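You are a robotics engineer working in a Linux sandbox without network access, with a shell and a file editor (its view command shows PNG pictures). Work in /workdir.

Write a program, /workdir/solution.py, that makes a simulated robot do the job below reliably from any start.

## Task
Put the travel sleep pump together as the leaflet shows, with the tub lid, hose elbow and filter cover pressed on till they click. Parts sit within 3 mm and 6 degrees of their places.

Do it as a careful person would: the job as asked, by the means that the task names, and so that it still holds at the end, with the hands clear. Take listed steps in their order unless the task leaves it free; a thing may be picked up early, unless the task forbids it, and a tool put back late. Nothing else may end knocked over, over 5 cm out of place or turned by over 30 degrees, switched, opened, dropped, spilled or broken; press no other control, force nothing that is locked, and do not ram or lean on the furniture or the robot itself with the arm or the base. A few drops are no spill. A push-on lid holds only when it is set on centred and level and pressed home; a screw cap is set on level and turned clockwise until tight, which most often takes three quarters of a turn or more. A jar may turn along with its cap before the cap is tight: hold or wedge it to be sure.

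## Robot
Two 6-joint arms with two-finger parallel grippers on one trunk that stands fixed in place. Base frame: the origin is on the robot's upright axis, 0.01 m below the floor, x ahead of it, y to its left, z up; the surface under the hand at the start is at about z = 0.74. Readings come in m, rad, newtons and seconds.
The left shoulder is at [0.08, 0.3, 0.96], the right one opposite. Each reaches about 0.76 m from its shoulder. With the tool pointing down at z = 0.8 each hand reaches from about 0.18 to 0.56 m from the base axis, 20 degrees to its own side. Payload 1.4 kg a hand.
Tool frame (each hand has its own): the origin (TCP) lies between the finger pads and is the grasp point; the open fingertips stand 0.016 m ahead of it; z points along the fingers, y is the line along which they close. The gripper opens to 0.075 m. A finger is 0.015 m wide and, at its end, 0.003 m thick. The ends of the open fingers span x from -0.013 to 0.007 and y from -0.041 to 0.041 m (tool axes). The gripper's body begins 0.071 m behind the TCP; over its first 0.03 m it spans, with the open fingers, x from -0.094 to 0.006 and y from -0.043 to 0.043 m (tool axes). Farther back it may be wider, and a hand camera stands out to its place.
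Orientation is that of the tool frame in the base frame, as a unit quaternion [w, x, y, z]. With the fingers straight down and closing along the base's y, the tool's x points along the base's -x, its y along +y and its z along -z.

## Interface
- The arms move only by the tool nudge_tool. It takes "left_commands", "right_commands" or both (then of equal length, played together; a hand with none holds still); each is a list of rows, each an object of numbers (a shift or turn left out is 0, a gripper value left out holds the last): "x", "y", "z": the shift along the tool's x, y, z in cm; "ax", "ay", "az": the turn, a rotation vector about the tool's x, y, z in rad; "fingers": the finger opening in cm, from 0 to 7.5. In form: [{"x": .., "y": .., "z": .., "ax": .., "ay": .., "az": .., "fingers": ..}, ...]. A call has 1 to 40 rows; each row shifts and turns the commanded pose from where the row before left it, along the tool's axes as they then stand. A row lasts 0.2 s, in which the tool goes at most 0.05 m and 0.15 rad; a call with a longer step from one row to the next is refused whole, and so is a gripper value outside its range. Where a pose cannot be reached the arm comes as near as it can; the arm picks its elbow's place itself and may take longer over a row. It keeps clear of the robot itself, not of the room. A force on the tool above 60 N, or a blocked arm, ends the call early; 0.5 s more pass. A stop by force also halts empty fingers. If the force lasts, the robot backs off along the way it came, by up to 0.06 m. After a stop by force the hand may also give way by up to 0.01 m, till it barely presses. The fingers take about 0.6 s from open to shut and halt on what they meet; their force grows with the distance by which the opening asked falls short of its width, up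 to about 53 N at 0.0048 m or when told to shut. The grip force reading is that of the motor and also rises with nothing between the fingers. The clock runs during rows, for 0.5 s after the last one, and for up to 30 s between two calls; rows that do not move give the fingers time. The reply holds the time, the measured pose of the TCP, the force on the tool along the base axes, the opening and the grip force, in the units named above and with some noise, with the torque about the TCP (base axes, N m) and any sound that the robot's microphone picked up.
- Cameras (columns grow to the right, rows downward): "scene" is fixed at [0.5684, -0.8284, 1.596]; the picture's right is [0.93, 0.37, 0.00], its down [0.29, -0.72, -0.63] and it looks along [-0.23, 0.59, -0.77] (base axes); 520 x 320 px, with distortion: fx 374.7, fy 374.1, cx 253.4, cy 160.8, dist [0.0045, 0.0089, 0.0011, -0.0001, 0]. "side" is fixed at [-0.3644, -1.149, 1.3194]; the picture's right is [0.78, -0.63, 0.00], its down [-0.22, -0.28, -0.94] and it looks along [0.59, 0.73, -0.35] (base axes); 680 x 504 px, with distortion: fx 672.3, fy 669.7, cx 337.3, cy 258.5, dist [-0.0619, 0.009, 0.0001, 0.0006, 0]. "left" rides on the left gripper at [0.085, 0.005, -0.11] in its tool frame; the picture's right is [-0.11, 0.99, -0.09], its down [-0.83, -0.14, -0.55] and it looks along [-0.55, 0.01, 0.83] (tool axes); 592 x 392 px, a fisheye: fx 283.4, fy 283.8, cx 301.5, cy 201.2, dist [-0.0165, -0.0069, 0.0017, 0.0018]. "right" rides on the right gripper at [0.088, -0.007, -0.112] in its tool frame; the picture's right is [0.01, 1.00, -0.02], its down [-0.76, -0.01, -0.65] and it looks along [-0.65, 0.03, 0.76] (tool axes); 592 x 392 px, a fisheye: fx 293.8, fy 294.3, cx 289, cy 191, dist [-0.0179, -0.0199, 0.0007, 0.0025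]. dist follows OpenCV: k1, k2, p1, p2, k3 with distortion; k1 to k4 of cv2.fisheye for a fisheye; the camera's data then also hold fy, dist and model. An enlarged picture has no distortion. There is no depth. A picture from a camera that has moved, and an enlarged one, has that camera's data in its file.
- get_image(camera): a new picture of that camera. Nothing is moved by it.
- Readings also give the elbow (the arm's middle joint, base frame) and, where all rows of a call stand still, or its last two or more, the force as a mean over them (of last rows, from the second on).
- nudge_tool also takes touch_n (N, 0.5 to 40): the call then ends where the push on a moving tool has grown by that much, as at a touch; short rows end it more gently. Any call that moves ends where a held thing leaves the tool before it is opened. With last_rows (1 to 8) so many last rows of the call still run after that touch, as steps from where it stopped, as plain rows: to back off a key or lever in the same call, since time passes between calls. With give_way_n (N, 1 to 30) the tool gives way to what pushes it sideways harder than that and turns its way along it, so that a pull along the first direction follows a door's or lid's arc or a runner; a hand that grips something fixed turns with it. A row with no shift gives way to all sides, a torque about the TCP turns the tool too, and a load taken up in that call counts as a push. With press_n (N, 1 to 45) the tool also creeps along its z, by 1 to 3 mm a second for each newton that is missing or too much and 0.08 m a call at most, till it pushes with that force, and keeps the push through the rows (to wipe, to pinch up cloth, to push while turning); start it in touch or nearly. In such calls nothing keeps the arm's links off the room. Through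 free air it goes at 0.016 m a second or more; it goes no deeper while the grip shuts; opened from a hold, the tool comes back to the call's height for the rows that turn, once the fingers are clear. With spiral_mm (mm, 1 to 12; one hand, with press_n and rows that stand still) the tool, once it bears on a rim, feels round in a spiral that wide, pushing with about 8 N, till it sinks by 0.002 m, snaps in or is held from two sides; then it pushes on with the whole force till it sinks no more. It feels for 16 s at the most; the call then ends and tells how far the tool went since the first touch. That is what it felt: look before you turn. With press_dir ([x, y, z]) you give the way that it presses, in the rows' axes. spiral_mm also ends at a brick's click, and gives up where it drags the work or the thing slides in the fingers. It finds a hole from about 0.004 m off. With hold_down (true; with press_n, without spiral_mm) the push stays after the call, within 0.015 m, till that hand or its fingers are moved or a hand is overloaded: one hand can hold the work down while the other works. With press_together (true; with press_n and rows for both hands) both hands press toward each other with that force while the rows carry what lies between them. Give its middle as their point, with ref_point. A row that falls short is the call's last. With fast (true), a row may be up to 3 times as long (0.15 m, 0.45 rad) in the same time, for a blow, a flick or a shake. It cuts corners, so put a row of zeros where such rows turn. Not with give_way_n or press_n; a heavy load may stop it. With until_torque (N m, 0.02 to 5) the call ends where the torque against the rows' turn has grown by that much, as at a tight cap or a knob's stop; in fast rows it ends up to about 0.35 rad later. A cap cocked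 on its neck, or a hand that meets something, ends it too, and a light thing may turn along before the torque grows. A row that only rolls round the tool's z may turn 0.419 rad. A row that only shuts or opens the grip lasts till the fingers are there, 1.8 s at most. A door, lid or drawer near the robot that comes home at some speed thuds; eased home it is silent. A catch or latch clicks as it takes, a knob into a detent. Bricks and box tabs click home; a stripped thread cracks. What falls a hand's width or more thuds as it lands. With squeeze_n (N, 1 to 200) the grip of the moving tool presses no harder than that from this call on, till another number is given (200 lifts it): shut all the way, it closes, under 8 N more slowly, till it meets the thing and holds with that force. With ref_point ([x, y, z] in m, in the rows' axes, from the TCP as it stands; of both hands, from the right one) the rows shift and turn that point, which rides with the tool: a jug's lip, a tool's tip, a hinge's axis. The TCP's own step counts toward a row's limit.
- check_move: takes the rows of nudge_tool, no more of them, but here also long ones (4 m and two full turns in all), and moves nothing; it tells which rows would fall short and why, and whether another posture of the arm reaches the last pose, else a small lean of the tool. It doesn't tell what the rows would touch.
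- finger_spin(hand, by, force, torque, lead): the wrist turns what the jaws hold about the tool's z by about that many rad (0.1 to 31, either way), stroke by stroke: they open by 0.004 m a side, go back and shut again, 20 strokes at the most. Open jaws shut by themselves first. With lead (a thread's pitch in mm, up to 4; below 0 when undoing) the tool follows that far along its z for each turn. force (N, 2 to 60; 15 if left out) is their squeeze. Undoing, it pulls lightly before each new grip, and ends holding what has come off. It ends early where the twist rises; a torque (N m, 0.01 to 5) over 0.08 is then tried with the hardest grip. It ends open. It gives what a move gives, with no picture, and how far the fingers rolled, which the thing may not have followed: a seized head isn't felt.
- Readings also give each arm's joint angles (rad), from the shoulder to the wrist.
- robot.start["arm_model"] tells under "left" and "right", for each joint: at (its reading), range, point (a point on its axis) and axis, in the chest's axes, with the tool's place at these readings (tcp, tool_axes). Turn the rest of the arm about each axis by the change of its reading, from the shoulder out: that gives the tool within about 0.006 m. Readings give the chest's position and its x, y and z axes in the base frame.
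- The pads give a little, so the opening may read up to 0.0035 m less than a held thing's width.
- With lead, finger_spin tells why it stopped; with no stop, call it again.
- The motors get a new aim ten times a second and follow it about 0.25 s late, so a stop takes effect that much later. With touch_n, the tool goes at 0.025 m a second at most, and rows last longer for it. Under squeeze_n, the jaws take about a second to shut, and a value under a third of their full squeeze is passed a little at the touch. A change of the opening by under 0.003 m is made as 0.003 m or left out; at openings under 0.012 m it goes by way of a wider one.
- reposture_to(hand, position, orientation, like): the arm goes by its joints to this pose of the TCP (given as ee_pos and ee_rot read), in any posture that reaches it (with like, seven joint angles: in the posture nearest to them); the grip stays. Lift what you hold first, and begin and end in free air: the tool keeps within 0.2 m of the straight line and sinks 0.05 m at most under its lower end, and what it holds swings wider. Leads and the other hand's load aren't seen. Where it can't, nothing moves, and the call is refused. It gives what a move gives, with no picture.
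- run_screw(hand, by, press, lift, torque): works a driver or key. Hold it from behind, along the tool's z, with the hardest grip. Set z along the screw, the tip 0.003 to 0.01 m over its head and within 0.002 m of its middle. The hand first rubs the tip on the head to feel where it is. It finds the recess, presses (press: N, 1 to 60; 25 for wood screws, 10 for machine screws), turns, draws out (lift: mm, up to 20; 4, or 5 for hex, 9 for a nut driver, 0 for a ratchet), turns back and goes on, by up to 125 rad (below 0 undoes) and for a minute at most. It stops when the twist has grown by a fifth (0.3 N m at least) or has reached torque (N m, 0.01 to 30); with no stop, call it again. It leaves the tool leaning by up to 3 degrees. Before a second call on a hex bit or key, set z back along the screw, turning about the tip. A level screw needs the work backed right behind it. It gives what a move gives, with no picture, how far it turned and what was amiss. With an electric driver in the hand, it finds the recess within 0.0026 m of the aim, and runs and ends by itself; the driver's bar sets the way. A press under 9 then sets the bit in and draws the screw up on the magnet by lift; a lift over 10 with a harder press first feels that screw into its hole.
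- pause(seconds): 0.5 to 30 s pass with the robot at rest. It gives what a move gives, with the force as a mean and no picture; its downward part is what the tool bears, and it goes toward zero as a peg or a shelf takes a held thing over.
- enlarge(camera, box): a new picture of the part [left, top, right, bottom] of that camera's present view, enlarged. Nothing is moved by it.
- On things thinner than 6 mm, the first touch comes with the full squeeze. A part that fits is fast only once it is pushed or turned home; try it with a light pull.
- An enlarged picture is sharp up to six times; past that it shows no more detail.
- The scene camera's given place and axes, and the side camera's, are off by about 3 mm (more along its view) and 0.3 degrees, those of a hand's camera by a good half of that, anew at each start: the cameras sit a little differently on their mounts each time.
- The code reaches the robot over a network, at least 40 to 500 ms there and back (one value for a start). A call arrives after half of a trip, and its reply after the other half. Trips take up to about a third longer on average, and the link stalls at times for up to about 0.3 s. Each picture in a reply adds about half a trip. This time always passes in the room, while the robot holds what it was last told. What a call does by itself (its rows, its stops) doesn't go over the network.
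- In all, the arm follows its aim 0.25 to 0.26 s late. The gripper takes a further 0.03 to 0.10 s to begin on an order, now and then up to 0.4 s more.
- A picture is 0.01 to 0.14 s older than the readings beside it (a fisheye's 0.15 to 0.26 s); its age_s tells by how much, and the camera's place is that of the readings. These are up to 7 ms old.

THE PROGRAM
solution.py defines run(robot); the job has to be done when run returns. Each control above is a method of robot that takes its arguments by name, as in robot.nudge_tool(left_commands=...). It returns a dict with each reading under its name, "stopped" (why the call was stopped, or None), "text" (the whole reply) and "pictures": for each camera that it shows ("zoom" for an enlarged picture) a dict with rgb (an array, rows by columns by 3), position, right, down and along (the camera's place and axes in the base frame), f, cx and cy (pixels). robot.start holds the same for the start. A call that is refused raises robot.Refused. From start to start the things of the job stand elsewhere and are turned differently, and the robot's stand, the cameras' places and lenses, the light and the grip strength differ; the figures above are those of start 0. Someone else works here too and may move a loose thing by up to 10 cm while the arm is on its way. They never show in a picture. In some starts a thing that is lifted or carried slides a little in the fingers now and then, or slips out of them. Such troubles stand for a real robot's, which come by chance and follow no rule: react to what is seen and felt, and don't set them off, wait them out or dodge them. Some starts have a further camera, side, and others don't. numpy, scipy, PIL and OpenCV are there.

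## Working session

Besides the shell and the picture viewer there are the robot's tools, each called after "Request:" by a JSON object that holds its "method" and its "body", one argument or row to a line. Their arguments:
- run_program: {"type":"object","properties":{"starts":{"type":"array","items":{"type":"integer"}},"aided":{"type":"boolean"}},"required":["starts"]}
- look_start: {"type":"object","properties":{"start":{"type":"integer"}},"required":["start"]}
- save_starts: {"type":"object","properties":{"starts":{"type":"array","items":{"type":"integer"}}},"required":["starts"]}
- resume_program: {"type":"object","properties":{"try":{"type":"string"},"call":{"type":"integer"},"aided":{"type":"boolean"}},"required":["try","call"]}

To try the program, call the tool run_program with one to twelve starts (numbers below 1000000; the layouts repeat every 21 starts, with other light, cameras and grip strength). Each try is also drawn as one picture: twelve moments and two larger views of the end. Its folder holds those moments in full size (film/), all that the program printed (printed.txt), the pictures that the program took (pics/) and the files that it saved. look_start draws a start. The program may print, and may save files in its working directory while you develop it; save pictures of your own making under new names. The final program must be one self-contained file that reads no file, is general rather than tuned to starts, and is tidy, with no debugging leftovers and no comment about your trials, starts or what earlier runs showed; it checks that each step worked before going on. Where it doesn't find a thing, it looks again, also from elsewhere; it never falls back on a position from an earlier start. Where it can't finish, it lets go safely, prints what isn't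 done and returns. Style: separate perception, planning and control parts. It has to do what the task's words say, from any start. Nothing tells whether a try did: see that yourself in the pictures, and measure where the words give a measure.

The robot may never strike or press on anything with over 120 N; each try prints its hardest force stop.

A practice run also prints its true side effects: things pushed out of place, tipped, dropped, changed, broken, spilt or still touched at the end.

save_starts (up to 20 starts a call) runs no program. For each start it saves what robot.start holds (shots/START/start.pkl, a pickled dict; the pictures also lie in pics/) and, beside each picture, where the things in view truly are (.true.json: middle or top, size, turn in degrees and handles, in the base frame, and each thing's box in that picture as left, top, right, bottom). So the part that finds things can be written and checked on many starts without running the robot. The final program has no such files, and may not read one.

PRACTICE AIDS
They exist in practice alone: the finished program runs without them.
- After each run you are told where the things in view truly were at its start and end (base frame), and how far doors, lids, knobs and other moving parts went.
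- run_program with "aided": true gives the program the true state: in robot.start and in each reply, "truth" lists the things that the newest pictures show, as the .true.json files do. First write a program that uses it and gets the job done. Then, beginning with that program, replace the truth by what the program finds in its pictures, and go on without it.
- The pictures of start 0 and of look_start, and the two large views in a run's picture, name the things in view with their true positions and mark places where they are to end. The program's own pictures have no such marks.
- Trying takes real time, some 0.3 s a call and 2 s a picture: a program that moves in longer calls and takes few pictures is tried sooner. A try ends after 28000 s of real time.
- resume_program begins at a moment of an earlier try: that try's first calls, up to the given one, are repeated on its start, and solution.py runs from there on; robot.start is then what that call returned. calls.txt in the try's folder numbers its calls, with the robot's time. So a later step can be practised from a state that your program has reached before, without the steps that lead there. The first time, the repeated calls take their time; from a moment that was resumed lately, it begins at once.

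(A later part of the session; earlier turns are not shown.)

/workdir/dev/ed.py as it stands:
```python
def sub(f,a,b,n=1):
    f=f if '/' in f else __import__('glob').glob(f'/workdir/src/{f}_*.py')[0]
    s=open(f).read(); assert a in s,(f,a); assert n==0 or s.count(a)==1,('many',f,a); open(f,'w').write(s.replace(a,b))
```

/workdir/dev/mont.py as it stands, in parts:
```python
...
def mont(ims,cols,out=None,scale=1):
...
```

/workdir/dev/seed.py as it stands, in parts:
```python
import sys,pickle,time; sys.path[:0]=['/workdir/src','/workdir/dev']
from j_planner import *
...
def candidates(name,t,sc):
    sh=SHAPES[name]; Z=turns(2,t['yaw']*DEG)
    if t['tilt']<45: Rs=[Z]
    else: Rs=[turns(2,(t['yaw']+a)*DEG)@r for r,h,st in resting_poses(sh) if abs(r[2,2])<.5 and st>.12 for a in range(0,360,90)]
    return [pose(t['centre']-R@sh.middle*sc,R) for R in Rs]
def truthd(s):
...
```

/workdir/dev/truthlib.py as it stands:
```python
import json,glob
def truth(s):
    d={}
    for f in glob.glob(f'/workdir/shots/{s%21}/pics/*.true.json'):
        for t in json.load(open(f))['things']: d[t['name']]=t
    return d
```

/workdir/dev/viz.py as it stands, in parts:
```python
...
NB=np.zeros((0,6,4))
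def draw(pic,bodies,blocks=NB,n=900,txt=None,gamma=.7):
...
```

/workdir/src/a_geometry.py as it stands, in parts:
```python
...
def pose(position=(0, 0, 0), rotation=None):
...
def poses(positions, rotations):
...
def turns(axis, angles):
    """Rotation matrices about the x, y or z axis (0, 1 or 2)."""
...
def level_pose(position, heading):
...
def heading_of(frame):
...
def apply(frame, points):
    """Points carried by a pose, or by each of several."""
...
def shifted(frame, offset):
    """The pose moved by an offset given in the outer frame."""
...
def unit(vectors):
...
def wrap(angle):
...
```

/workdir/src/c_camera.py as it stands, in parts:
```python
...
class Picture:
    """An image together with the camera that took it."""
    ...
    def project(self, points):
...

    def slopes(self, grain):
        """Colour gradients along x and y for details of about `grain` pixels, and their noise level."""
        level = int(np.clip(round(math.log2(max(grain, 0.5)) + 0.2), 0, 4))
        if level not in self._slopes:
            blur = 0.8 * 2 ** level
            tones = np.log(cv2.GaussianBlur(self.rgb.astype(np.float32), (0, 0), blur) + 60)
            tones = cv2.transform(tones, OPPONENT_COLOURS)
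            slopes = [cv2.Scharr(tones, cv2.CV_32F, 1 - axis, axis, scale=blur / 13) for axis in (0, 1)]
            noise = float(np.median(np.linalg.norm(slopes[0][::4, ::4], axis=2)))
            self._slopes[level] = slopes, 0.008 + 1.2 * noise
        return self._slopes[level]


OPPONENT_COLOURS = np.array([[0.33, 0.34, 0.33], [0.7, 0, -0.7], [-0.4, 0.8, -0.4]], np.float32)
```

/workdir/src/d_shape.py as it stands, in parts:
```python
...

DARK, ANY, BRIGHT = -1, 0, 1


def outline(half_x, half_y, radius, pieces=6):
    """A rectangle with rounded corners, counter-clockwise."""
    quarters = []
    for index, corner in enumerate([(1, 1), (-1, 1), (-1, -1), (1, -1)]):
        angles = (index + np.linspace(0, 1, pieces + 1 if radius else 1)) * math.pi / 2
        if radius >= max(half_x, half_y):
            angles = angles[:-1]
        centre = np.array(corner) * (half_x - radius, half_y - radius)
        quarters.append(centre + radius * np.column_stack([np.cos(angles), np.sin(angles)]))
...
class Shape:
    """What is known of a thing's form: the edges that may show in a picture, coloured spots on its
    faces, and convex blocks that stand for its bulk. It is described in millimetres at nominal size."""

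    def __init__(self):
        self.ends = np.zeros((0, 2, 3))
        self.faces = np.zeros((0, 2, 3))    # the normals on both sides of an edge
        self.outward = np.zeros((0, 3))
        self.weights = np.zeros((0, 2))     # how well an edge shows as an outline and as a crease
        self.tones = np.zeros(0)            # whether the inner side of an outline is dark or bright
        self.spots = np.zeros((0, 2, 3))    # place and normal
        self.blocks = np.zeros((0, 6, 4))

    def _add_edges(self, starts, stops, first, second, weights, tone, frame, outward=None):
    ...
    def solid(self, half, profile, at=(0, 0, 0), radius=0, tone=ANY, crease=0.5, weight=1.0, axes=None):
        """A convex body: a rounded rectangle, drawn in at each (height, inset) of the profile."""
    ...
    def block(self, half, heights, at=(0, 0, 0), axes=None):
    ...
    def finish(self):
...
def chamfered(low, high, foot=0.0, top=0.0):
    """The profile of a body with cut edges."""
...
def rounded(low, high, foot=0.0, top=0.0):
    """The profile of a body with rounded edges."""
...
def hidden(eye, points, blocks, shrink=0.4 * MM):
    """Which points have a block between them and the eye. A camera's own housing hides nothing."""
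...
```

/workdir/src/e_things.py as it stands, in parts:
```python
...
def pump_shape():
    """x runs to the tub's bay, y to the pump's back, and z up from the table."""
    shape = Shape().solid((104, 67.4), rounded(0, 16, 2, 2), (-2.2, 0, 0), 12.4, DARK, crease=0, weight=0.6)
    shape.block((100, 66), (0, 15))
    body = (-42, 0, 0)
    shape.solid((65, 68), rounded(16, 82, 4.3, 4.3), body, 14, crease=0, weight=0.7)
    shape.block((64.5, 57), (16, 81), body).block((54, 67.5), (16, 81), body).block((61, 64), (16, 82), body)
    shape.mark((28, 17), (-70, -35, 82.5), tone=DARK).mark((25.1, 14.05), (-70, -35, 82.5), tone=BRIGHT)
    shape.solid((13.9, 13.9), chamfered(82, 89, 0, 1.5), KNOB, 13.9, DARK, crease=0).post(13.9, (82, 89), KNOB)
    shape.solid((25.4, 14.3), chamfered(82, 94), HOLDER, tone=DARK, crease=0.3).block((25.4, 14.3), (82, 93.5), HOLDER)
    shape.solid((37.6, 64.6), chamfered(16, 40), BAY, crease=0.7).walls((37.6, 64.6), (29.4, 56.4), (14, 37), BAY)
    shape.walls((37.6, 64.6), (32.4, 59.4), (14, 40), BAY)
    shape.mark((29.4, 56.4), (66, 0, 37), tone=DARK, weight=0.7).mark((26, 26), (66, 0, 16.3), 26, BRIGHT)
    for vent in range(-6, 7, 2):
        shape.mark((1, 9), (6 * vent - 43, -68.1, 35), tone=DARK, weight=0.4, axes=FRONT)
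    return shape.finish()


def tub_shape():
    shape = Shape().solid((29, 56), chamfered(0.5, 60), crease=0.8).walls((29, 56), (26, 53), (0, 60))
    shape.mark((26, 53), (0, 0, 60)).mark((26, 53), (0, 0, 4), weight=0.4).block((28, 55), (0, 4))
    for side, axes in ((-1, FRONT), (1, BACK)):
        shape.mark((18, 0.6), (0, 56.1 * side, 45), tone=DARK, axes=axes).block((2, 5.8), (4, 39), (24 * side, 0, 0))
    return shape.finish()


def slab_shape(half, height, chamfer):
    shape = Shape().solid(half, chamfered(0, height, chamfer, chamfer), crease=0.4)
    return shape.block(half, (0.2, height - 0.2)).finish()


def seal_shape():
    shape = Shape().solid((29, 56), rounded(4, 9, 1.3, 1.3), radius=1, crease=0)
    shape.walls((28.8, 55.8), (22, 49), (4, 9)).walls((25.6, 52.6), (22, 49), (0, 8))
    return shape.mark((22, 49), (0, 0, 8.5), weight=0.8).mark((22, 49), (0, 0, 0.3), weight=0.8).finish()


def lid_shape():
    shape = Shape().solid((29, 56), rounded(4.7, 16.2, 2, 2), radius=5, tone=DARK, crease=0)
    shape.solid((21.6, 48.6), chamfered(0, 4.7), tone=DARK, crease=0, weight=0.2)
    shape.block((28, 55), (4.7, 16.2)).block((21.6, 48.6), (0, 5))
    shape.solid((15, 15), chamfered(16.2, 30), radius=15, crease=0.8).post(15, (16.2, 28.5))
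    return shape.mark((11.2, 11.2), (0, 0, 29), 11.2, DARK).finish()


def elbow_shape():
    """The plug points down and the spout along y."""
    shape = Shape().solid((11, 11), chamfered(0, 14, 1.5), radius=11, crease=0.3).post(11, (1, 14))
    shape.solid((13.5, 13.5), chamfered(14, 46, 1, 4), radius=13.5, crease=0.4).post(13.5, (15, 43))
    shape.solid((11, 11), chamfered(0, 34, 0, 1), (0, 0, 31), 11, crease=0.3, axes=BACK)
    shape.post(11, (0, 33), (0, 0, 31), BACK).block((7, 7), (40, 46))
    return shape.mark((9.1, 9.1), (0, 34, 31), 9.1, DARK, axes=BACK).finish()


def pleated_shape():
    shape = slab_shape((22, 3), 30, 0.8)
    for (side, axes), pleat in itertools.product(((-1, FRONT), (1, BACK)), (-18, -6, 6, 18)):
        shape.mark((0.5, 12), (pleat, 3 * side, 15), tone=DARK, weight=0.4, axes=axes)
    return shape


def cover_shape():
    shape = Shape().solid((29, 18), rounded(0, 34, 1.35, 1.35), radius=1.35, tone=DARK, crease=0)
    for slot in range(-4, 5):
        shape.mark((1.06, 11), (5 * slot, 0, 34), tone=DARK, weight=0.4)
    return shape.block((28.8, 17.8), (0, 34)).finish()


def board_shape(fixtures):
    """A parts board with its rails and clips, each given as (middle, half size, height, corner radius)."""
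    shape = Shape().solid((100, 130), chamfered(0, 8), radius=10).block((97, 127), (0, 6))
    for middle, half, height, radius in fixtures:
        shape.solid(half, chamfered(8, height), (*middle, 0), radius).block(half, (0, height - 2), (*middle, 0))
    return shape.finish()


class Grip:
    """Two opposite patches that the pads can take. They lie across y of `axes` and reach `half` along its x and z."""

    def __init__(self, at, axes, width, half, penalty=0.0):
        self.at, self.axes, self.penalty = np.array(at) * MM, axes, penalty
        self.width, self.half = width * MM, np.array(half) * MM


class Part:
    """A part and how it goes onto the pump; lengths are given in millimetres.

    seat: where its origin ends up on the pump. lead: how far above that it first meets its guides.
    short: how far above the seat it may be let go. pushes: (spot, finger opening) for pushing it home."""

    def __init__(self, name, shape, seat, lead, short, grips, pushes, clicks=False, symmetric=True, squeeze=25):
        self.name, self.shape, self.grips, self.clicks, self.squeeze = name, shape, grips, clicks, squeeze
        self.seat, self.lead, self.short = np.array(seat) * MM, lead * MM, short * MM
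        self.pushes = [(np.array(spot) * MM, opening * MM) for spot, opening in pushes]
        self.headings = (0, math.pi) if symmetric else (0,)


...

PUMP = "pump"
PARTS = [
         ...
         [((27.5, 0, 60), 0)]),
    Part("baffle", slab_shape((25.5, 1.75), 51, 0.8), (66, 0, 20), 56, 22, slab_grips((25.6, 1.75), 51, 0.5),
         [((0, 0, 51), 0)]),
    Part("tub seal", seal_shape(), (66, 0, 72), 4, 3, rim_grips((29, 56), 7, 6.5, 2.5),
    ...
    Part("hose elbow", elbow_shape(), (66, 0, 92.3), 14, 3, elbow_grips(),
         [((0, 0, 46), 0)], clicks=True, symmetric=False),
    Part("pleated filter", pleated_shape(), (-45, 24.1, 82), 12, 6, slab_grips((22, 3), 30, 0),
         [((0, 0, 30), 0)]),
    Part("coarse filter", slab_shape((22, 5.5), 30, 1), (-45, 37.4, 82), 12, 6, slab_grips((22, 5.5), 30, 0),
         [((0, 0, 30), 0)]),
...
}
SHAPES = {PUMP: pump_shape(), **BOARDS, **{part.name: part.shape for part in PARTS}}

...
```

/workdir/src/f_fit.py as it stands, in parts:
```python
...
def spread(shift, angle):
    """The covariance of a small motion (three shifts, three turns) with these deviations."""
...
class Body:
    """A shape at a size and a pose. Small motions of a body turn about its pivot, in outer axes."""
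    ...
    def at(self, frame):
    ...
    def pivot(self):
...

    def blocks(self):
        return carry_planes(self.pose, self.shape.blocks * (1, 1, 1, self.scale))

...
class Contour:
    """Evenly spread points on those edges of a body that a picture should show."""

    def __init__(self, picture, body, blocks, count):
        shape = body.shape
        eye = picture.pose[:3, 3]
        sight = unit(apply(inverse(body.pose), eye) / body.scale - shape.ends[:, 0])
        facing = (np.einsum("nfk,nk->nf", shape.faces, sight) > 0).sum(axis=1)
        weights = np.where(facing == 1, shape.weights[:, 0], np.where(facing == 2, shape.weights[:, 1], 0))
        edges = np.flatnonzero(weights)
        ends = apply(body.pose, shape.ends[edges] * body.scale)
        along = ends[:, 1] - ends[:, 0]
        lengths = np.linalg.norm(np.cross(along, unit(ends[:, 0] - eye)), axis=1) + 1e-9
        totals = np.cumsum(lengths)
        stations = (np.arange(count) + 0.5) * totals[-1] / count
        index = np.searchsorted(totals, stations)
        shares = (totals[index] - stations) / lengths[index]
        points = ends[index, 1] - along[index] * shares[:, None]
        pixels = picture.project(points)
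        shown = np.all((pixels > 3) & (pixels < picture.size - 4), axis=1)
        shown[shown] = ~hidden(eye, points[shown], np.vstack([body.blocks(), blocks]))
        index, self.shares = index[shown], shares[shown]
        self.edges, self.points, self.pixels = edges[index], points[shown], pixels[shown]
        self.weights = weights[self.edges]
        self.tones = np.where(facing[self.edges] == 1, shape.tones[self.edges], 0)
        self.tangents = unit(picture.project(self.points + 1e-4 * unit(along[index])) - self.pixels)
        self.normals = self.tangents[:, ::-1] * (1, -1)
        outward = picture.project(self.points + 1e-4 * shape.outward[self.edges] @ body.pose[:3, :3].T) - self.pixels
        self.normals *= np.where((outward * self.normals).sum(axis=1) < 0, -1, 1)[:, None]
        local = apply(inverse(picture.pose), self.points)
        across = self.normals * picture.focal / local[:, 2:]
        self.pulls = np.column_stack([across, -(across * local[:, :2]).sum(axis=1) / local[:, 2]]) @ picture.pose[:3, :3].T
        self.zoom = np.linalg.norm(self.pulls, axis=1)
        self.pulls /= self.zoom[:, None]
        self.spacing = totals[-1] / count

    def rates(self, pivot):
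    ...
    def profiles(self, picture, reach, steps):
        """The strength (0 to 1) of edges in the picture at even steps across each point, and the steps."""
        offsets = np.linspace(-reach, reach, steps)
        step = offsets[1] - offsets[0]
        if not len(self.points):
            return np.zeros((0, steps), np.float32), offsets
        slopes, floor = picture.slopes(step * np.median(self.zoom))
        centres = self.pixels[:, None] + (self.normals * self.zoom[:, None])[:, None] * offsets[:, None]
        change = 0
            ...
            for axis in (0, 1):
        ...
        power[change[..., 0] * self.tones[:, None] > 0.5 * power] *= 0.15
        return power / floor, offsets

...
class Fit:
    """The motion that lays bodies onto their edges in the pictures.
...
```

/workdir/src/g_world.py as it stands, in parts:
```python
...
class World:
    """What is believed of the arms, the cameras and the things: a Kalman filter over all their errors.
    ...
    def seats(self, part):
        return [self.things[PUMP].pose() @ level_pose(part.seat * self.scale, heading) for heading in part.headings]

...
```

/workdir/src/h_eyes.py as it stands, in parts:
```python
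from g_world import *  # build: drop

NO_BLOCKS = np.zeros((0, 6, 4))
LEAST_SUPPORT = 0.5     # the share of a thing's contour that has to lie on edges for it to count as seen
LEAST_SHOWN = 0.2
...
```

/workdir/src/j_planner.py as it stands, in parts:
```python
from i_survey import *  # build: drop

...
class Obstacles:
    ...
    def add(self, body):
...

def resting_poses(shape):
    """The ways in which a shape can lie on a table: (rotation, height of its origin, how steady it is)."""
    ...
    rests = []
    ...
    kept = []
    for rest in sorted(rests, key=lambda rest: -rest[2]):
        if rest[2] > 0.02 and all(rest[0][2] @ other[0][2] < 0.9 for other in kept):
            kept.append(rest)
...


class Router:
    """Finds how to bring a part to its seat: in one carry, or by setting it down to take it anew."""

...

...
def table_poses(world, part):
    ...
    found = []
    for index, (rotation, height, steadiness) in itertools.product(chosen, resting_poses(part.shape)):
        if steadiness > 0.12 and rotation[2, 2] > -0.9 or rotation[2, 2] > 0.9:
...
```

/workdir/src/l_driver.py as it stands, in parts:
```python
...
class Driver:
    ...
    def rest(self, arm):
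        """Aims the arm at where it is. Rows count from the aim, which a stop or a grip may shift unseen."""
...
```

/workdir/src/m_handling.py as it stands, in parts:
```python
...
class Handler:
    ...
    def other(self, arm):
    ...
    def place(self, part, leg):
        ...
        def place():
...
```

View /workdir/view/a.png

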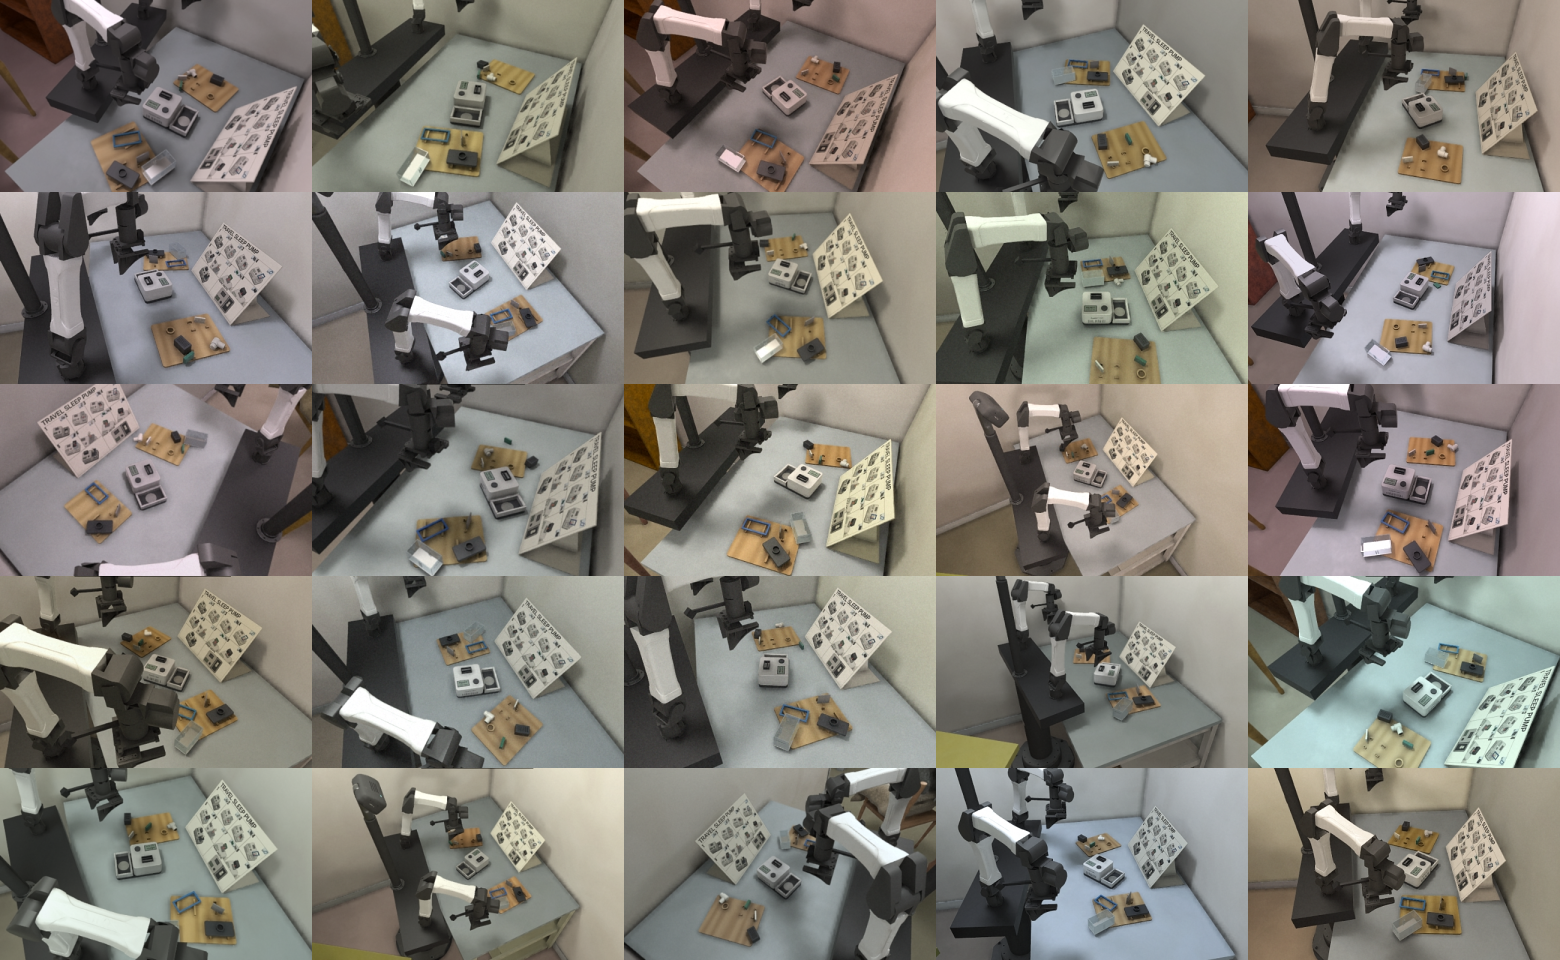

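```bash
cd /workdir && git init -q . 2>/dev/null; printf 'runs\nshots\nview\nstart*\n*.pkl\n__pycache__\n' > .gitignore; git add -A >/dev/null 2>&1; git -c user.name=a -c user.email=a@b commit -qm wip 2>/dev/null
python - <<'E'
import sys; sys.path.insert(0,'dev')
from ed import sub
sub('d','''DARK, ANY, BRIGHT = -1, 0, 1
''','''DARK, ANY, BRIGHT = -1, 0, 1

# Bounds on a colour's lightness, its red over blue and its green over magenta, as logarithms.
ANY_COLOUR = (-9, -9, -9), (9, 9, 9)
PALE = (-0.45, -0.25, -0.12), (9, 0.3, 0.12)
GREY = (-1.1, -0.25, -0.12), (0.4, 0.27, 0.12)
BLACK = (-9, -0.3, -0.12), (-0.4, 0.3, 0.1)
BLUE = (-9, -9, -9), (9, -0.3, 0.15)
GREEN = (-9, -9, 0.12), (9, 0.1, 9)
WOOD = (-9, 0.3, -9), (9, 9, 9)
''')
sub('d','''the edges that may show in a picture, coloured spots on its
    faces, and convex blocks that stand for its bulk. It is described in millimetres at nominal size."""

    def __init__(self):
''','''the edges that may show in a picture, and convex
    blocks that stand for its bulk. It is described in millimetres at nominal size."""

    def __init__(self, colour=ANY_COLOUR, contrast=1.0):
        self.colour, self.contrast = colour, contrast
''')
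sub('d','''        self.spots = np.zeros((0, 2, 3))    # place and normal
''','')
sub('e','shape = Shape().solid((104, 67.4)','shape = Shape().solid((104, 67.4)')
sub('e','Shape().solid((29, 56), chamfered(0.5, 60)','Shape(PALE, 0.6).solid((29, 56), chamfered(0.5, 60)')
sub('e','''def slab_shape(half, height, chamfer):
    shape = Shape()''','''def slab_shape(half, height, chamfer, colour):
    shape = Shape(colour)''')
sub('e','Shape().solid((29, 56), rounded(4, 9','Shape(BLUE).solid((29, 56), rounded(4, 9')
sub('e','Shape().solid((29, 56), rounded(4.7','Shape(BLACK).solid((29, 56), rounded(4.7')
sub('e','Shape().solid((11, 11), chamfered(0, 14','Shape(PALE).solid((11, 11), chamfered(0, 14')
sub('e','slab_shape((22, 3), 30, 0.8)','slab_shape((22, 3), 30, 0.8, PALE)')
sub('e','Shape().solid((29, 18)','Shape(BLACK).solid((29, 18)')
sub('e','Shape().solid((100, 130)','Shape(WOOD).solid((100, 130)')
sub('e','slab_shape((25.5, 1.75), 51, 0.8)','slab_shape((25.5, 1.75), 51, 0.8, GREY)')
sub('e','slab_shape((22, 5.5), 30, 1)','slab_shape((22, 5.5), 30, 1, GREEN)')
sub('e','''class Grip:''','''def leaflet_shape():
    """A sheet that leans back from its lower edge, toward x."""
    lean = turns(1, 27 * DEG)
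    return Shape().solid((1, 210), chamfered(0, 297), axes=lean).block((1, 210), (0, 297), axes=lean).finish()


class Grip:''')
s=open('src/j_planner.py').read(); i=s.index('def resting_poses'); j=s.index('class Router'); rp=s[i:j]
open('src/j_planner.py','w').write((s[:i]+s[j:]).replace('i_survey','i_search').replace('resting_poses(part.shape)','part.rests'))
rp=rp.replace('def resting_poses(shape):','def resting_poses(shape, symmetries):').replace('all(rest[0][2] @ other[0][2] < 0.9 for other in kept)','all(np.max(rest[0][2] @ symmetries[:, :3, :3] @ other[0][2]) < 0.9 for other in kept)')
sub('e','class Part:',rp+'class Part:')
sub('e','clicks=False, symmetric=True, squeeze=25','clicks=False, flips=(2,), squeeze=25')
sub('e','''        self.headings = (0, math.pi) if symmetric else (0,)
''','''        self.symmetries = np.array([np.eye(4)] + [pose(shape.middle, turns(axis, math.pi)) @ pose(-shape.middle)
                                                  for axis in flips])
        self.rests = resting_poses(shape, self.symmetries)
''')
sub('e','''pushes: (spot, finger opening) for pushing it home."""''','''pushes: (spot, finger opening) for pushing it home.
    flips: the axes about which half a turn leaves it as it was."""''')
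sub('e','symmetric=False','flips=()')
sub('e','[((0, 0, 51), 0)])','[((0, 0, 51), 0)], flips=(0, 1, 2))')
sub('e','[((0, 0, 30), 0)])','[((0, 0, 30), 0)], flips=(0, 1, 2))',0)
sub('e','''PUMP = "pump"''','''PUMP, LEAFLET = "pump", "leaflet"''')
sub('e','SHAPES = {PUMP: pump_shape(),','SHAPES = {PUMP: pump_shape(), LEAFLET: leaflet_shape(),')
sub('g','''return [self.things[PUMP].pose() @ level_pose(part.seat * self.scale, heading) for heading in part.headings]''','''return self.things[PUMP].pose() @ poses((part.seat + part.symmetries[:, :3, 3]) * self.scale,
                                                part.symmetries[:, :3, :3])''')
sub('f','''        self.spacing = totals[-1] / count
''','''        self.spacing, self.contrast = totals[-1] / count, shape.contrast
''')
sub('f','return power / floor, offsets','return power / (floor * self.contrast), offsets')
sub('c','''    def slopes(self, grain):''','''    def colours(self):
        """Lightness against the picture's usual one, red over blue and green over magenta."""
        colours = cv2.transform(np.log(cv2.GaussianBlur(self.rgb.astype(np.float32), (0, 0), 1) + 8), HUES)
        colours[..., 0] -= np.percentile(colours[::4, ::4, 0], 60)
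        return colours

    def slopes(self, grain):''')
sub('c','''OPPONENT_COLOURS = np.array([[0.33, 0.34, 0.33], [0.7, 0, -0.7], [-0.4, 0.8, -0.4]], np.float32)
''','')
sub('c','OPPONENT_COLOURS','HUES * np.float32([[1], [0.7], [0.8]])')
sub('c','''# build: drop
''','''# build: drop

HUES = np.float32([[0.33, 0.34, 0.33], [1, 0, -1], [-0.5, 1, -0.5]])
''')
sub('dev/seed.py','resting_poses(sh)','next(p for p in PARTS if p.name==name).rests')
s=open('src/c_camera.py').read().rstrip()+'\n'; open('src/c_camera.py','w').write(s)
E
git mv src/i_survey.py src/i_search.py
cat > src/i_search.py <<'E'
from h_eyes import *  # build: drop

DIRECTIONS = 8


def colour_mask(picture, bounds):
    return cv2.inRange(picture.colours(), *(np.array(bounds) + picture.cast)) // 255


def edge_maps(picture, shape, tolerance):
    """For each direction, how much it looks as if an edge of the shape ran within `tolerance` pixels."""
    (along_x, along_y), floor = picture.slopes(0.5 * tolerance)
    xx, yy, xy = (np.einsum("ijk,ijk->ij", *pair) for pair in ((along_x, along_x), (along_y, along_y), (along_x, along_y)))
    power, angle = xx + yy, np.arctan2(2 * xy, xx - yy)
    strength = power / (power + 4 * (floor * shape.contrast) ** 2) * (power > 0.6 * cv2.dilate(power, None))
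    disc = cv2.getStructuringElement(cv2.MORPH_ELLIPSE, (2 * round(0.7 * tolerance) + 1,) * 2)
    maps = np.dstack([cv2.dilate(strength * np.maximum(np.cos(angle - 2 * math.pi * step / DIRECTIONS), 0) ** 2, disc)
                      for step in range(DIRECTIONS)])
    maps = cv2.GaussianBlur(maps, (0, 0), 0.4 * tolerance)
    clutter = cv2.GaussianBlur(maps.mean(axis=2), (0, 0), 2 * tolerance)[..., None]
    coloured = cv2.dilate(colour_mask(picture, shape.colour), disc, iterations=2)[..., None]
    return ((maps - 0.5 * clutter + 0.3) * (0.3 + 0.7 * coloured) * 190).clip(0, 255).astype(np.uint8)


def headings(shape, rotation, height, span=(0, 2 * math.pi)):
    """Poses over the origin in which a resting shape is tried."""
    count = math.ceil((span[1] - span[0]) * shape.radius / (2.4 * search_grain(shape)))
    return poses(height * UP, turns(2, np.linspace(*span, count, endpoint=False)) @ rotation)


def search_grain(shape):
    return max(2 * MM, shape.radius / 28)


def match_tile(picture, maps, bodies, centre, count):
    """For each body, how well its contour meets edges when it is shifted to each point of a square grid."""
    grain = search_grain(bodies[0].shape)
    contours = [Contour(picture, body.at(shifted(body.pose, centre)), NO_BLOCKS, 70, cropped=False) for body in bodies]
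    cells = [np.round((contour.points - centre) / grain).astype(int) for contour in contours]
    low, high = np.vstack(cells).min(axis=0), np.vstack(cells).max(axis=0)
    z, x, y = np.mgrid[low[2]:high[2] + 1, low[0] - count:high[0] + count + 1, low[1] - count:high[1] + count + 1]
    pixels = np.round(picture.project(np.stack([x, y, z], axis=-1) * grain + centre)).astype(int)
    columns, rows = np.moveaxis(np.clip(pixels, -1, picture.size), -1, 0)
    unseen = np.pad(maps, ((0, 1), (0, 1), (0, 0)), constant_values=80)
    windows = np.lib.stride_tricks.sliding_window_view(np.moveaxis(unseen[rows, columns], -1, 0).copy(),
                                                       (2 * count + 1,) * 2, axis=(2, 3))
    for contour, cell in zip(contours, cells):
        directions = np.round(np.arctan2(*contour.normals.T[::-1]) * DIRECTIONS / math.pi).astype(int) % DIRECTIONS
        x, y, z = (cell - low).T
        yield windows[directions, z, x, y].sum(axis=0, dtype=np.uint16) / (190 * len(cell))


def likely_places(picture, bodies, area, blocks, wanted):
    """The few level shifts of the bodies, into the area (two corners), that best meet the picture's edges."""
    shape, eye = bodies[0].shape, picture.pose[:3, 3]
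    grain, level = search_grain(shape), np.mean([body.pivot()[2] for body in bodies])
    distance = np.linalg.norm([*np.mean(area, axis=0), level] - eye)
    maps = edge_maps(picture, shape, max(grain * picture.focal[0] / distance, 1))
    extent = np.ptp(area, axis=0)
    tiles = np.ceil(extent / (0.35 * distance)).astype(int)
    count = math.ceil((extent / tiles).max() / grain / 2)
    found = []
    for tile in np.ndindex(*tiles):
        centre = np.append(area[0] + extent * np.add(tile, 0.5) / tiles, 0)
        if unit(centre + level * UP - eye) @ picture.pose[:3, 2] > 0.35:
            for body, scores in zip(bodies, match_tile(picture, maps, bodies, centre, count)):
                peaks = np.argwhere(scores == cv2.dilate(scores, np.ones((9, 9))))
                found += [(scores[tuple(peak)], body.at(shifted(body.pose, centre + np.append(peak - count, 0) * grain)))
                          for peak in peaks[np.argsort(-scores[tuple(peaks.T)])[:2]]]
    places = []
    for score, body in sorted(found, key=lambda entry: -entry[0]):
        if len(places) == wanted or score < 0.5:
            break
        gaps = [gap(body.pose, place.pose) for place in places]
        if (all(distance > 4 * grain or angle > 20 * DEG for distance, angle in gaps)
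                and hidden(eye, body.points(), blocks).mean() < 0.6):
            body.score = score
            places.append(body)
    return places
E
python - <<'E'
import sys; sys.path.insert(0,'/workdir/dev')
from ed import sub
sub('f','def __init__(self, picture, body, blocks, count):','def __init__(self, picture, body, blocks, count, cropped=True):')
sub('f','shown = np.all((pixels > 3) & (pixels < picture.size - 4), axis=1)','shown = np.all((pixels > 3) & (pixels < picture.size - 4), axis=1) | (not cropped)')
sub('f','''    def blocks(self):''','''    def points(self):
        return apply(self.pose, self.shape.points * self.scale)

    def blocks(self):''')
E
cat > dev/s1.py <<'E'
from seed import *
from viz import *
ims=[]
for s in map(int,sys.argv[1:]):
    st=pickle.load(open(f'shots/{s}/start.pkl','rb')); w=World(st); pic=Picture(st['pictures']['scene']); pic.cast=np.zeros(3); T=truthd(s); t0=time.time()
    bl=np.vstack([a.blocks() for a in w.arms.values()]); sh=SHAPES[PUMP]
    C=likely_places(pic,[Body(sh,sc,f) for sc in(.93,.985,1.04) for f in headings(sh,np.eye(3),.735)],np.array([[.33,-.35],[.65,.35]]),bl,4)
    e=[(round(c.score,2),int(np.linalg.norm(c.pose[:2,3]-T[PUMP]['centre'][:2])*1e3),int(wrap(heading_of(c.pose)-T[PUMP]['yaw']*DEG)/DEG)) for c in C[:2]]
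    t1=time.time(); sh=SHAPES[LEAFLET]; L=likely_places(pic,[Body(sh,1,f) for f in headings(sh,np.eye(3),.735,(-.5,.5))],np.array([[.6,-.4],[.85,.4]]),bl,1)
    print(s,[tuple(map(float,x)) for x in e],'%.1f %.1fs'%(t1-t0,time.time()-t1),L and '%.2f'%L[0].score,end=' | ' if s%2==0 else '\n')
    ims.append(draw(pic,C[:1]+L,bl,200))
mont(ims[:9],3,'view/a.png',.9)
E
export OPENBLAS_NUM_THREADS=1; python dev/s1.py $(seq 0 39)
```

```text
0 [(0.87, 3.0, 0.0), (0.73, 63.0, 91.0)] 0.4 0.1s 0.90 | 1 [(0.93, 12.0, 4.0), (0.75, 217.0, -175.0)] 0.3 0.1s 0.93
2 [(0.97, 4.0, -2.0), (0.7, 307.0, -70.0)] 0.3 0.1s 0.94 | 3 [(0.96, 12.0, 0.0), (0.78, 260.0, -103.0)] 0.4 0.1s 1.06
4 [(0.86, 9.0, 0.0), (0.74, 28.0, 5.0)] 0.3 0.1s 0.94 | 5 [(0.9, 11.0, -5.0), (0.74, 12.0, 4.0)] 0.4 0.1s 0.91
6 [(0.94, 19.0, 0.0), (0.69, 276.0, -121.0)] 0.3 0.1s 1.02 | 7 [(0.85, 9.0, 2.0), (0.68, 433.0, 114.0)] 0.3 0.1s 0.99
8 [(0.92, 9.0, 1.0), (0.73, 52.0, 84.0)] 0.5 0.1s 0.89 | 9 [(0.93, 18.0, -2.0), (0.78, 29.0, -11.0)] 0.4 0.1s 0.92
10 [(0.91, 18.0, 1.0), (0.69, 19.0, -178.0)] 0.4 0.1s 0.89 | 11 [(0.89, 7.0, -1.0), (0.65, 26.0, -6.0)] 0.5 0.1s 0.90
12 [(0.92, 10.0, -2.0), (0.68, 18.0, 2.0)] 0.3 0.1s 0.90 | 13 [(0.92, 11.0, 0.0), (0.69, 281.0, 150.0)] 0.3 0.1s 1.05
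14 [(0.9, 10.0, 0.0), (0.7, 137.0, 179.0)] 0.3 0.1s 0.88 | 15 [(0.65, 268.0, -113.0), (0.62, 128.0, -176.0)] 0.4 0.1s 0.98
16 [(0.94, 5.0, 2.0), (0.7, 127.0, -177.0)] 0.3 0.1s 0.97 | 17 [(0.94, 4.0, -2.0), (0.75, 26.0, -177.0)] 0.3 0.1s 0.99
18 [(0.96, 17.0, 2.0), (0.82, 8.0, 2.0)] 0.3 0.1s 0.87 | 19 [(0.83, 8.0, 0.0), (0.66, 36.0, -170.0)] 0.4 0.1s 0.84
20 [(0.97, 7.0, 0.0), (0.74, 16.0, -14.0)] 0.3 0.1s 0.95 | 21 [(0.9, 9.0, 0.0), (0.68, 58.0, 91.0)] 0.4 0.1s 0.85
22 [(0.89, 16.0, 0.0), (0.76, 148.0, -171.0)] 0.3 0.1s 0.87 | 23 [(0.9, 0.0, -2.0), (0.7, 370.0, -75.0)] 0.3 0.1s 0.98
24 [(1.03, 9.0, 0.0), (0.76, 61.0, -88.0)] 0.3 0.1s 1.04 | 25 [(0.92, 6.0, 0.0), (0.7, 314.0, -33.0)] 0.3 0.1s 0.93
26 [(0.84, 10.0, 0.0), (0.73, 28.0, 14.0)] 0.3 0.1s 1.00 | 27 [(0.97, 6.0, 0.0), (0.71, 101.0, -92.0)] 0.3 0.1s 1.01
28 [(0.85, 11.0, 2.0), (0.67, 27.0, 17.0)] 0.3 0.1s 0.90 | 29 [(0.83, 5.0, 1.0), (0.72, 293.0, 99.0)] 0.3 0.1s 0.89
30 [(0.85, 9.0, 2.0), (0.65, 282.0, 109.0)] 0.3 0.1s 1.00 | 31 [(1.0, 9.0, 1.0), (0.74, 21.0, -178.0)] 0.3 0.1s 0.95
32 [(0.86, 15.0, 3.0), (0.69, 38.0, -6.0)] 0.4 0.1s 0.96 | 33 [(0.86, 5.0, -2.0), (0.7, 12.0, -177.0)] 0.5 0.1s 1.00
34 [(0.81, 10.0, 4.0), (0.64, 320.0, -126.0)] 0.4 0.1s 1.03 | 35 [(0.87, 13.0, 0.0), (0.73, 55.0, 91.0)] 0.4 0.1s 0.88
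36 [(0.8, 29.0, 3.0), (0.69, 40.0, 3.0)] 0.4 0.1s 0.96 | 37 [(0.9, 6.0, 2.0), (0.7, 258.0, 104.0)] 0.4 0.1s 0.98
38 [(0.91, 2.0, 2.0), (0.71, 20.0, 16.0)] 0.4 0.1s 0.94 | 39 [(0.77, 6.0, 2.0), (0.67, 221.0, 99.0)] 0.4 0.1s 0.98bash: git: command not found
```

View /workdir/view/a.png

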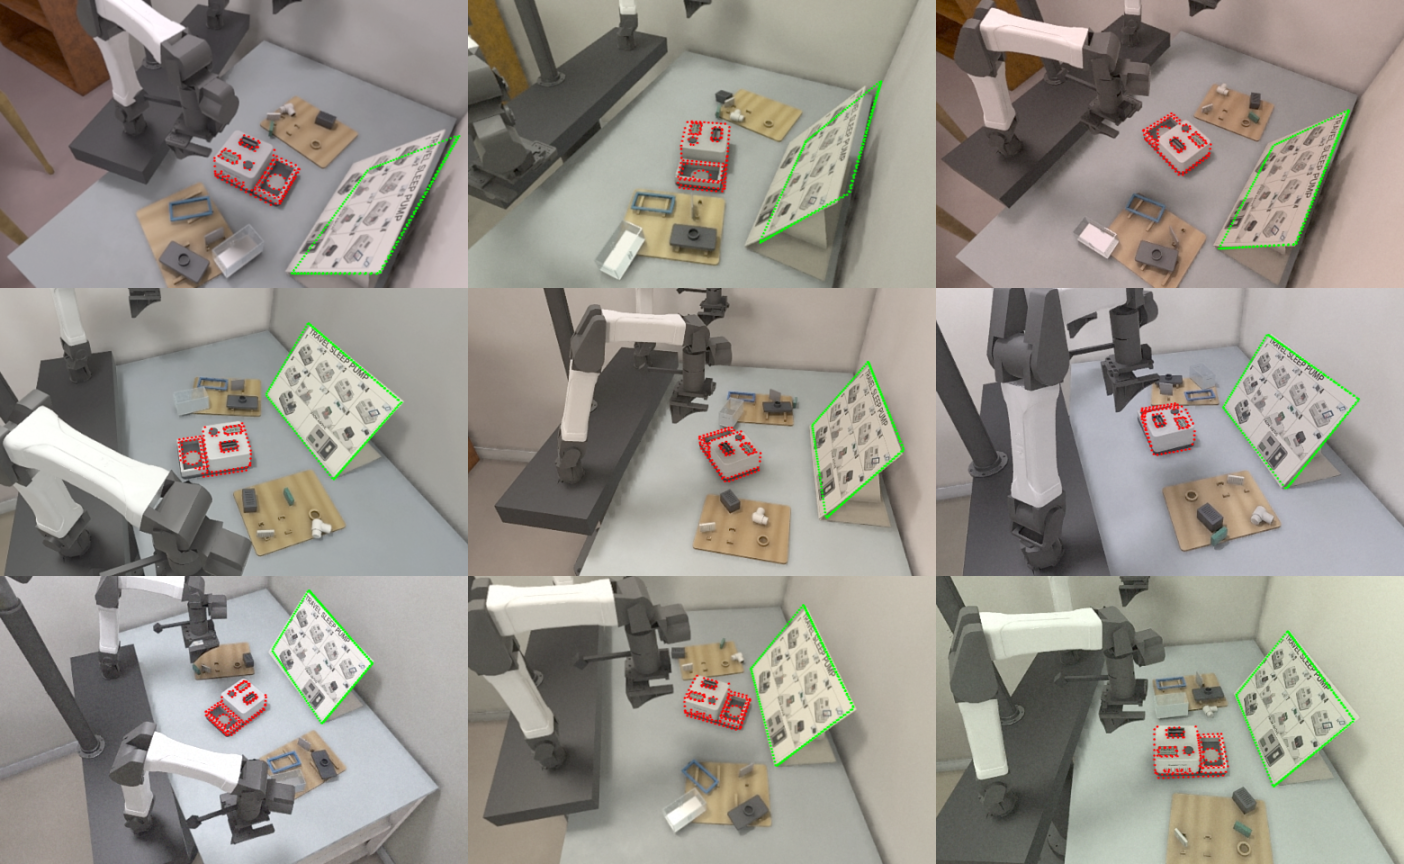

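```bash
cd /workdir && rm -f src/i_survey.py .gitignore; mkdir -p bak; cp -r src bak/src1; cat > dev/s2.py <<'E'
from seed import *
from viz import *
P=[]
for s in (0,1,2,4,9,10,12,14,16,20):
    pic=Picture(pickle.load(open(f'shots/{s}/start.pkl','rb'))['pictures']['scene']); pic.cast=np.zeros(3); P.append(pic)
for lean in(18,20,22,25):
  for H in(255,265):
    L=H/math.cos(lean*DEG); sh=Shape().solid((1,210),chamfered(0,L),axes=turns(1,lean*DEG)).block((1,210),(0,L),axes=turns(1,lean*DEG)).finish()
    B=[likely_places(p,[Body(sh,1,f) for f in headings(sh,np.eye(3),.735,(-.5,.5))],np.array([[.6,-.4],[.85,.4]]),NB,1)[0] for p in P]
    print(lean,round(L),np.mean([b.score for b in B]).round(3),np.mean([Fit([(p,b,NB)],spread(.008,[1e-3,1e-3,.03])).support for p,b in zip(P,B)]).round(3))
E
OPENBLAS_NUM_THREADS=1 python dev/s2.py
```

```text
18 268 0.802 0.451
18 279 0.794 0.444
20 271 0.807 0.47
20 282 0.814 0.476
22 275 0.831 0.492
22 286 0.835 0.479
25 281 0.88 0.494
25 292 0.873 0.463
```

```bash
cd /workdir && sed -i 's/for lean in(18,20,22,25)/for lean in(27,29,30,32,35,38)/; s/for H in(255,265)/for H in(257,263)/' dev/s2.py; OPENBLAS_NUM_THREADS=1 python dev/s2.py; python -c "
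import sys; sys.path.insert(0,'dev')
from truthlib import *
for s in (0,1,2): print(truth(s)['leaflet'])"; python dev/mont.py view/a.png 2 1.4 shots/{1,12}/pics/*_scene.png
```

```text
27 288 0.89 0.514
27 295 0.917 0.522
29 294 0.941 0.659
29 301 0.973 0.693
30 297 0.965 0.779
30 304 0.953 0.839
32 303 0.959 0.617
32 310 0.936 0.607
35 314 0.883 0.488
35 321 0.837 0.458
38 326 0.774 0.407
38 334 0.752 0.395Traceback (most recent call last):
  File "<string>", line 4, in <module>
    for s in (0,1,2): print(truth(s)['leaflet'])
                            ~~~~~~~~^^^^^^^^^^^
KeyError: 'leaflet'
```

View /workdir/view/a.png

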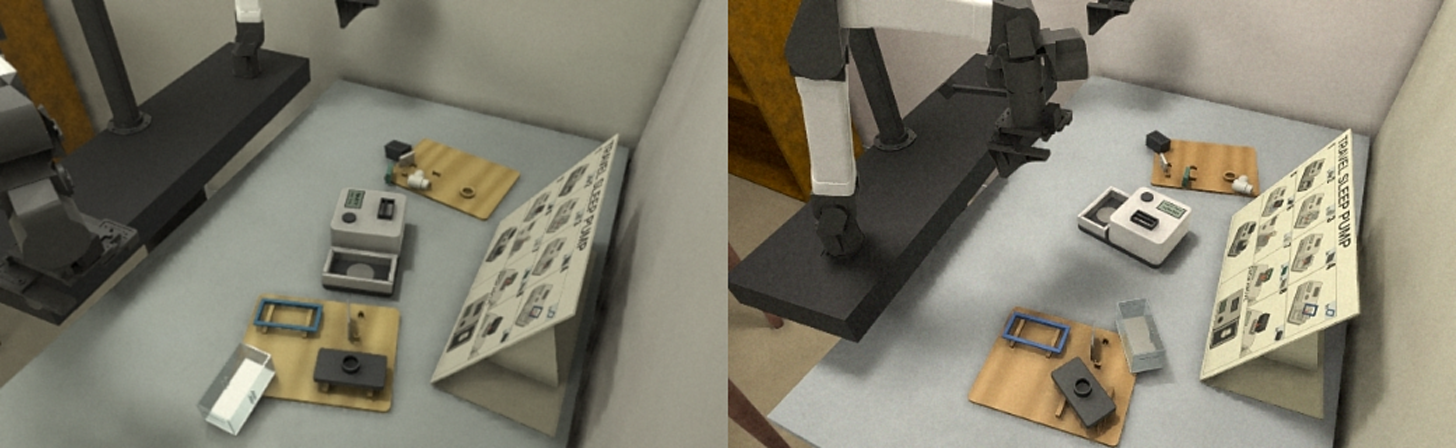

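```bash
cd /workdir; ls src dev bak; cat solution.py; grep -n "LEAFLET\|leaflet" src/*.py; OPENBLAS_NUM_THREADS=1 python - <<'E'
import sys; sys.path[:0]=['src','dev']
from m_handling import *
np.set_printoptions(precision=2,suppress=True)
for p in PARTS: print(p.name,[(r[2].round(2).tolist(),round(h*1e3,1),round(s,2)) for r,h,s in p.rests])
E
```

```text
bak:
src1

dev:
__pycache__
board1.py
cal_baffle.pkl
cal_coarse.pkl
cal_cover.pkl
cal_elbow.pkl
cal_lid.pkl
cal_pleated.pkl
cal_pump.pkl
cal_seal.pkl
cal_tub.pkl
calfinger.py
calib.py
col1.py
ed.py
exp_servo.py
kin.pkl
kin1.py
kin2.py
kin3.py
models.py
mont.py
plan1.py
rig.py
s1.py
s2.py
seed.py
seeded.py
tbl.py
top1.py
tracing.py
truthlib.py
viz.py
waveplot.py

src:
__pycache__
a_geometry.py
b_arm.py
c_camera.py
d_shape.py
e_things.py
f_fit.py
g_world.py
h_eyes.py
i_search.py
j_planner.py
k_paths.py
l_driver.py
m_handling.py
import sys,os; os.environ['OPENBLAS_NUM_THREADS']='1'; sys.path[:0]=['/workdir/dev']
import seeded
def run(robot): seeded.run(robot,['tub','baffle','elbow'])
src/e_things.py:83:def leaflet_shape():
src/e_things.py:153:PUMP, LEAFLET = "pump", "leaflet"
src/e_things.py:182:SHAPES = {PUMP: pump_shape(), LEAFLET: leaflet_shape(), **BOARDS, **{part.name: part.shape for part in PARTS}}
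water tub [([1.0, 0.0, 0.0], np.float64(29.0), np.float64(1.03)), ([0.0, 0.0, 1.0], np.float64(-0.5), np.float64(0.97)), ([-0.0, 0.0, -1.0], np.float64(60.0), np.float64(0.97)), ([0.0, 1.0, 0.0], np.float64(56.0), np.float64(0.52))]
baffle [([0.0, 1.0, 0.0], np.float64(1.8), np.float64(13.72)), ([1.0, 0.0, 0.0], np.float64(25.5), np.float64(0.07)), ([-0.0, 0.0, -1.0], np.float64(51.0), np.float64(0.04))]
tub seal [([-0.0, 0.0, -1.0], np.float64(9.0), np.float64(6.52)), ([0.0, 0.0, 1.0], np.float64(-0.3), np.float64(5.06))]
tub lid [([0.0, 0.0, 1.0], np.float64(0.0), np.float64(1.44)), ([-0.0, 0.0, -1.0], np.float64(30.0), np.float64(0.99)), ([0.73, 0.0, -0.68], np.float64(31.4), np.float64(0.04))]
hose elbow [([1.0, -0.08, 0.0], np.float64(13.5), np.float64(0.39)), ([-1.0, -0.08, 0.0], np.float64(13.5), np.float64(0.39)), ([0.0, 0.0, 1.0], np.float64(-0.0), np.float64(0.23)), ([-0.0, 0.0, -1.0], np.float64(46.0), np.float64(0.23)), ([0.13, 0.99, 0.0], np.float64(13.4), np.float64(0.07)), ([-0.0, -1.0, 0.0], np.float64(34.0), np.float64(0.07)), ([0.08, -0.65, 0.76], np.float64(6.1), np.float64(0.05))]
pleated filter [([0.0, 1.0, 0.0], np.float64(3.0), np.float64(4.73)), ([0.0, 0.0, 1.0], np.float64(0.0), np.float64(0.15)), ([1.0, 0.0, 0.0], np.float64(22.0), np.float64(0.14))]
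coarse filter [([0.0, 1.0, 0.0], np.float64(5.5), np.float64(2.55)), ([0.0, 0.0, 1.0], np.float64(0.0), np.float64(0.3)), ([1.0, 0.0, 0.0], np.float64(22.0), np.float64(0.25))]
filter cover [([0.0, 0.0, 1.0], np.float64(-0.0), np.float64(1.02)), ([-0.0, 0.0, -1.0], np.float64(34.0), np.float64(1.02)), ([0.0, 1.0, 0.0], np.float64(18.0), np.float64(0.91)), ([1.0, 0.0, 0.0], np.float64(29.0), np.float64(0.56))]
```

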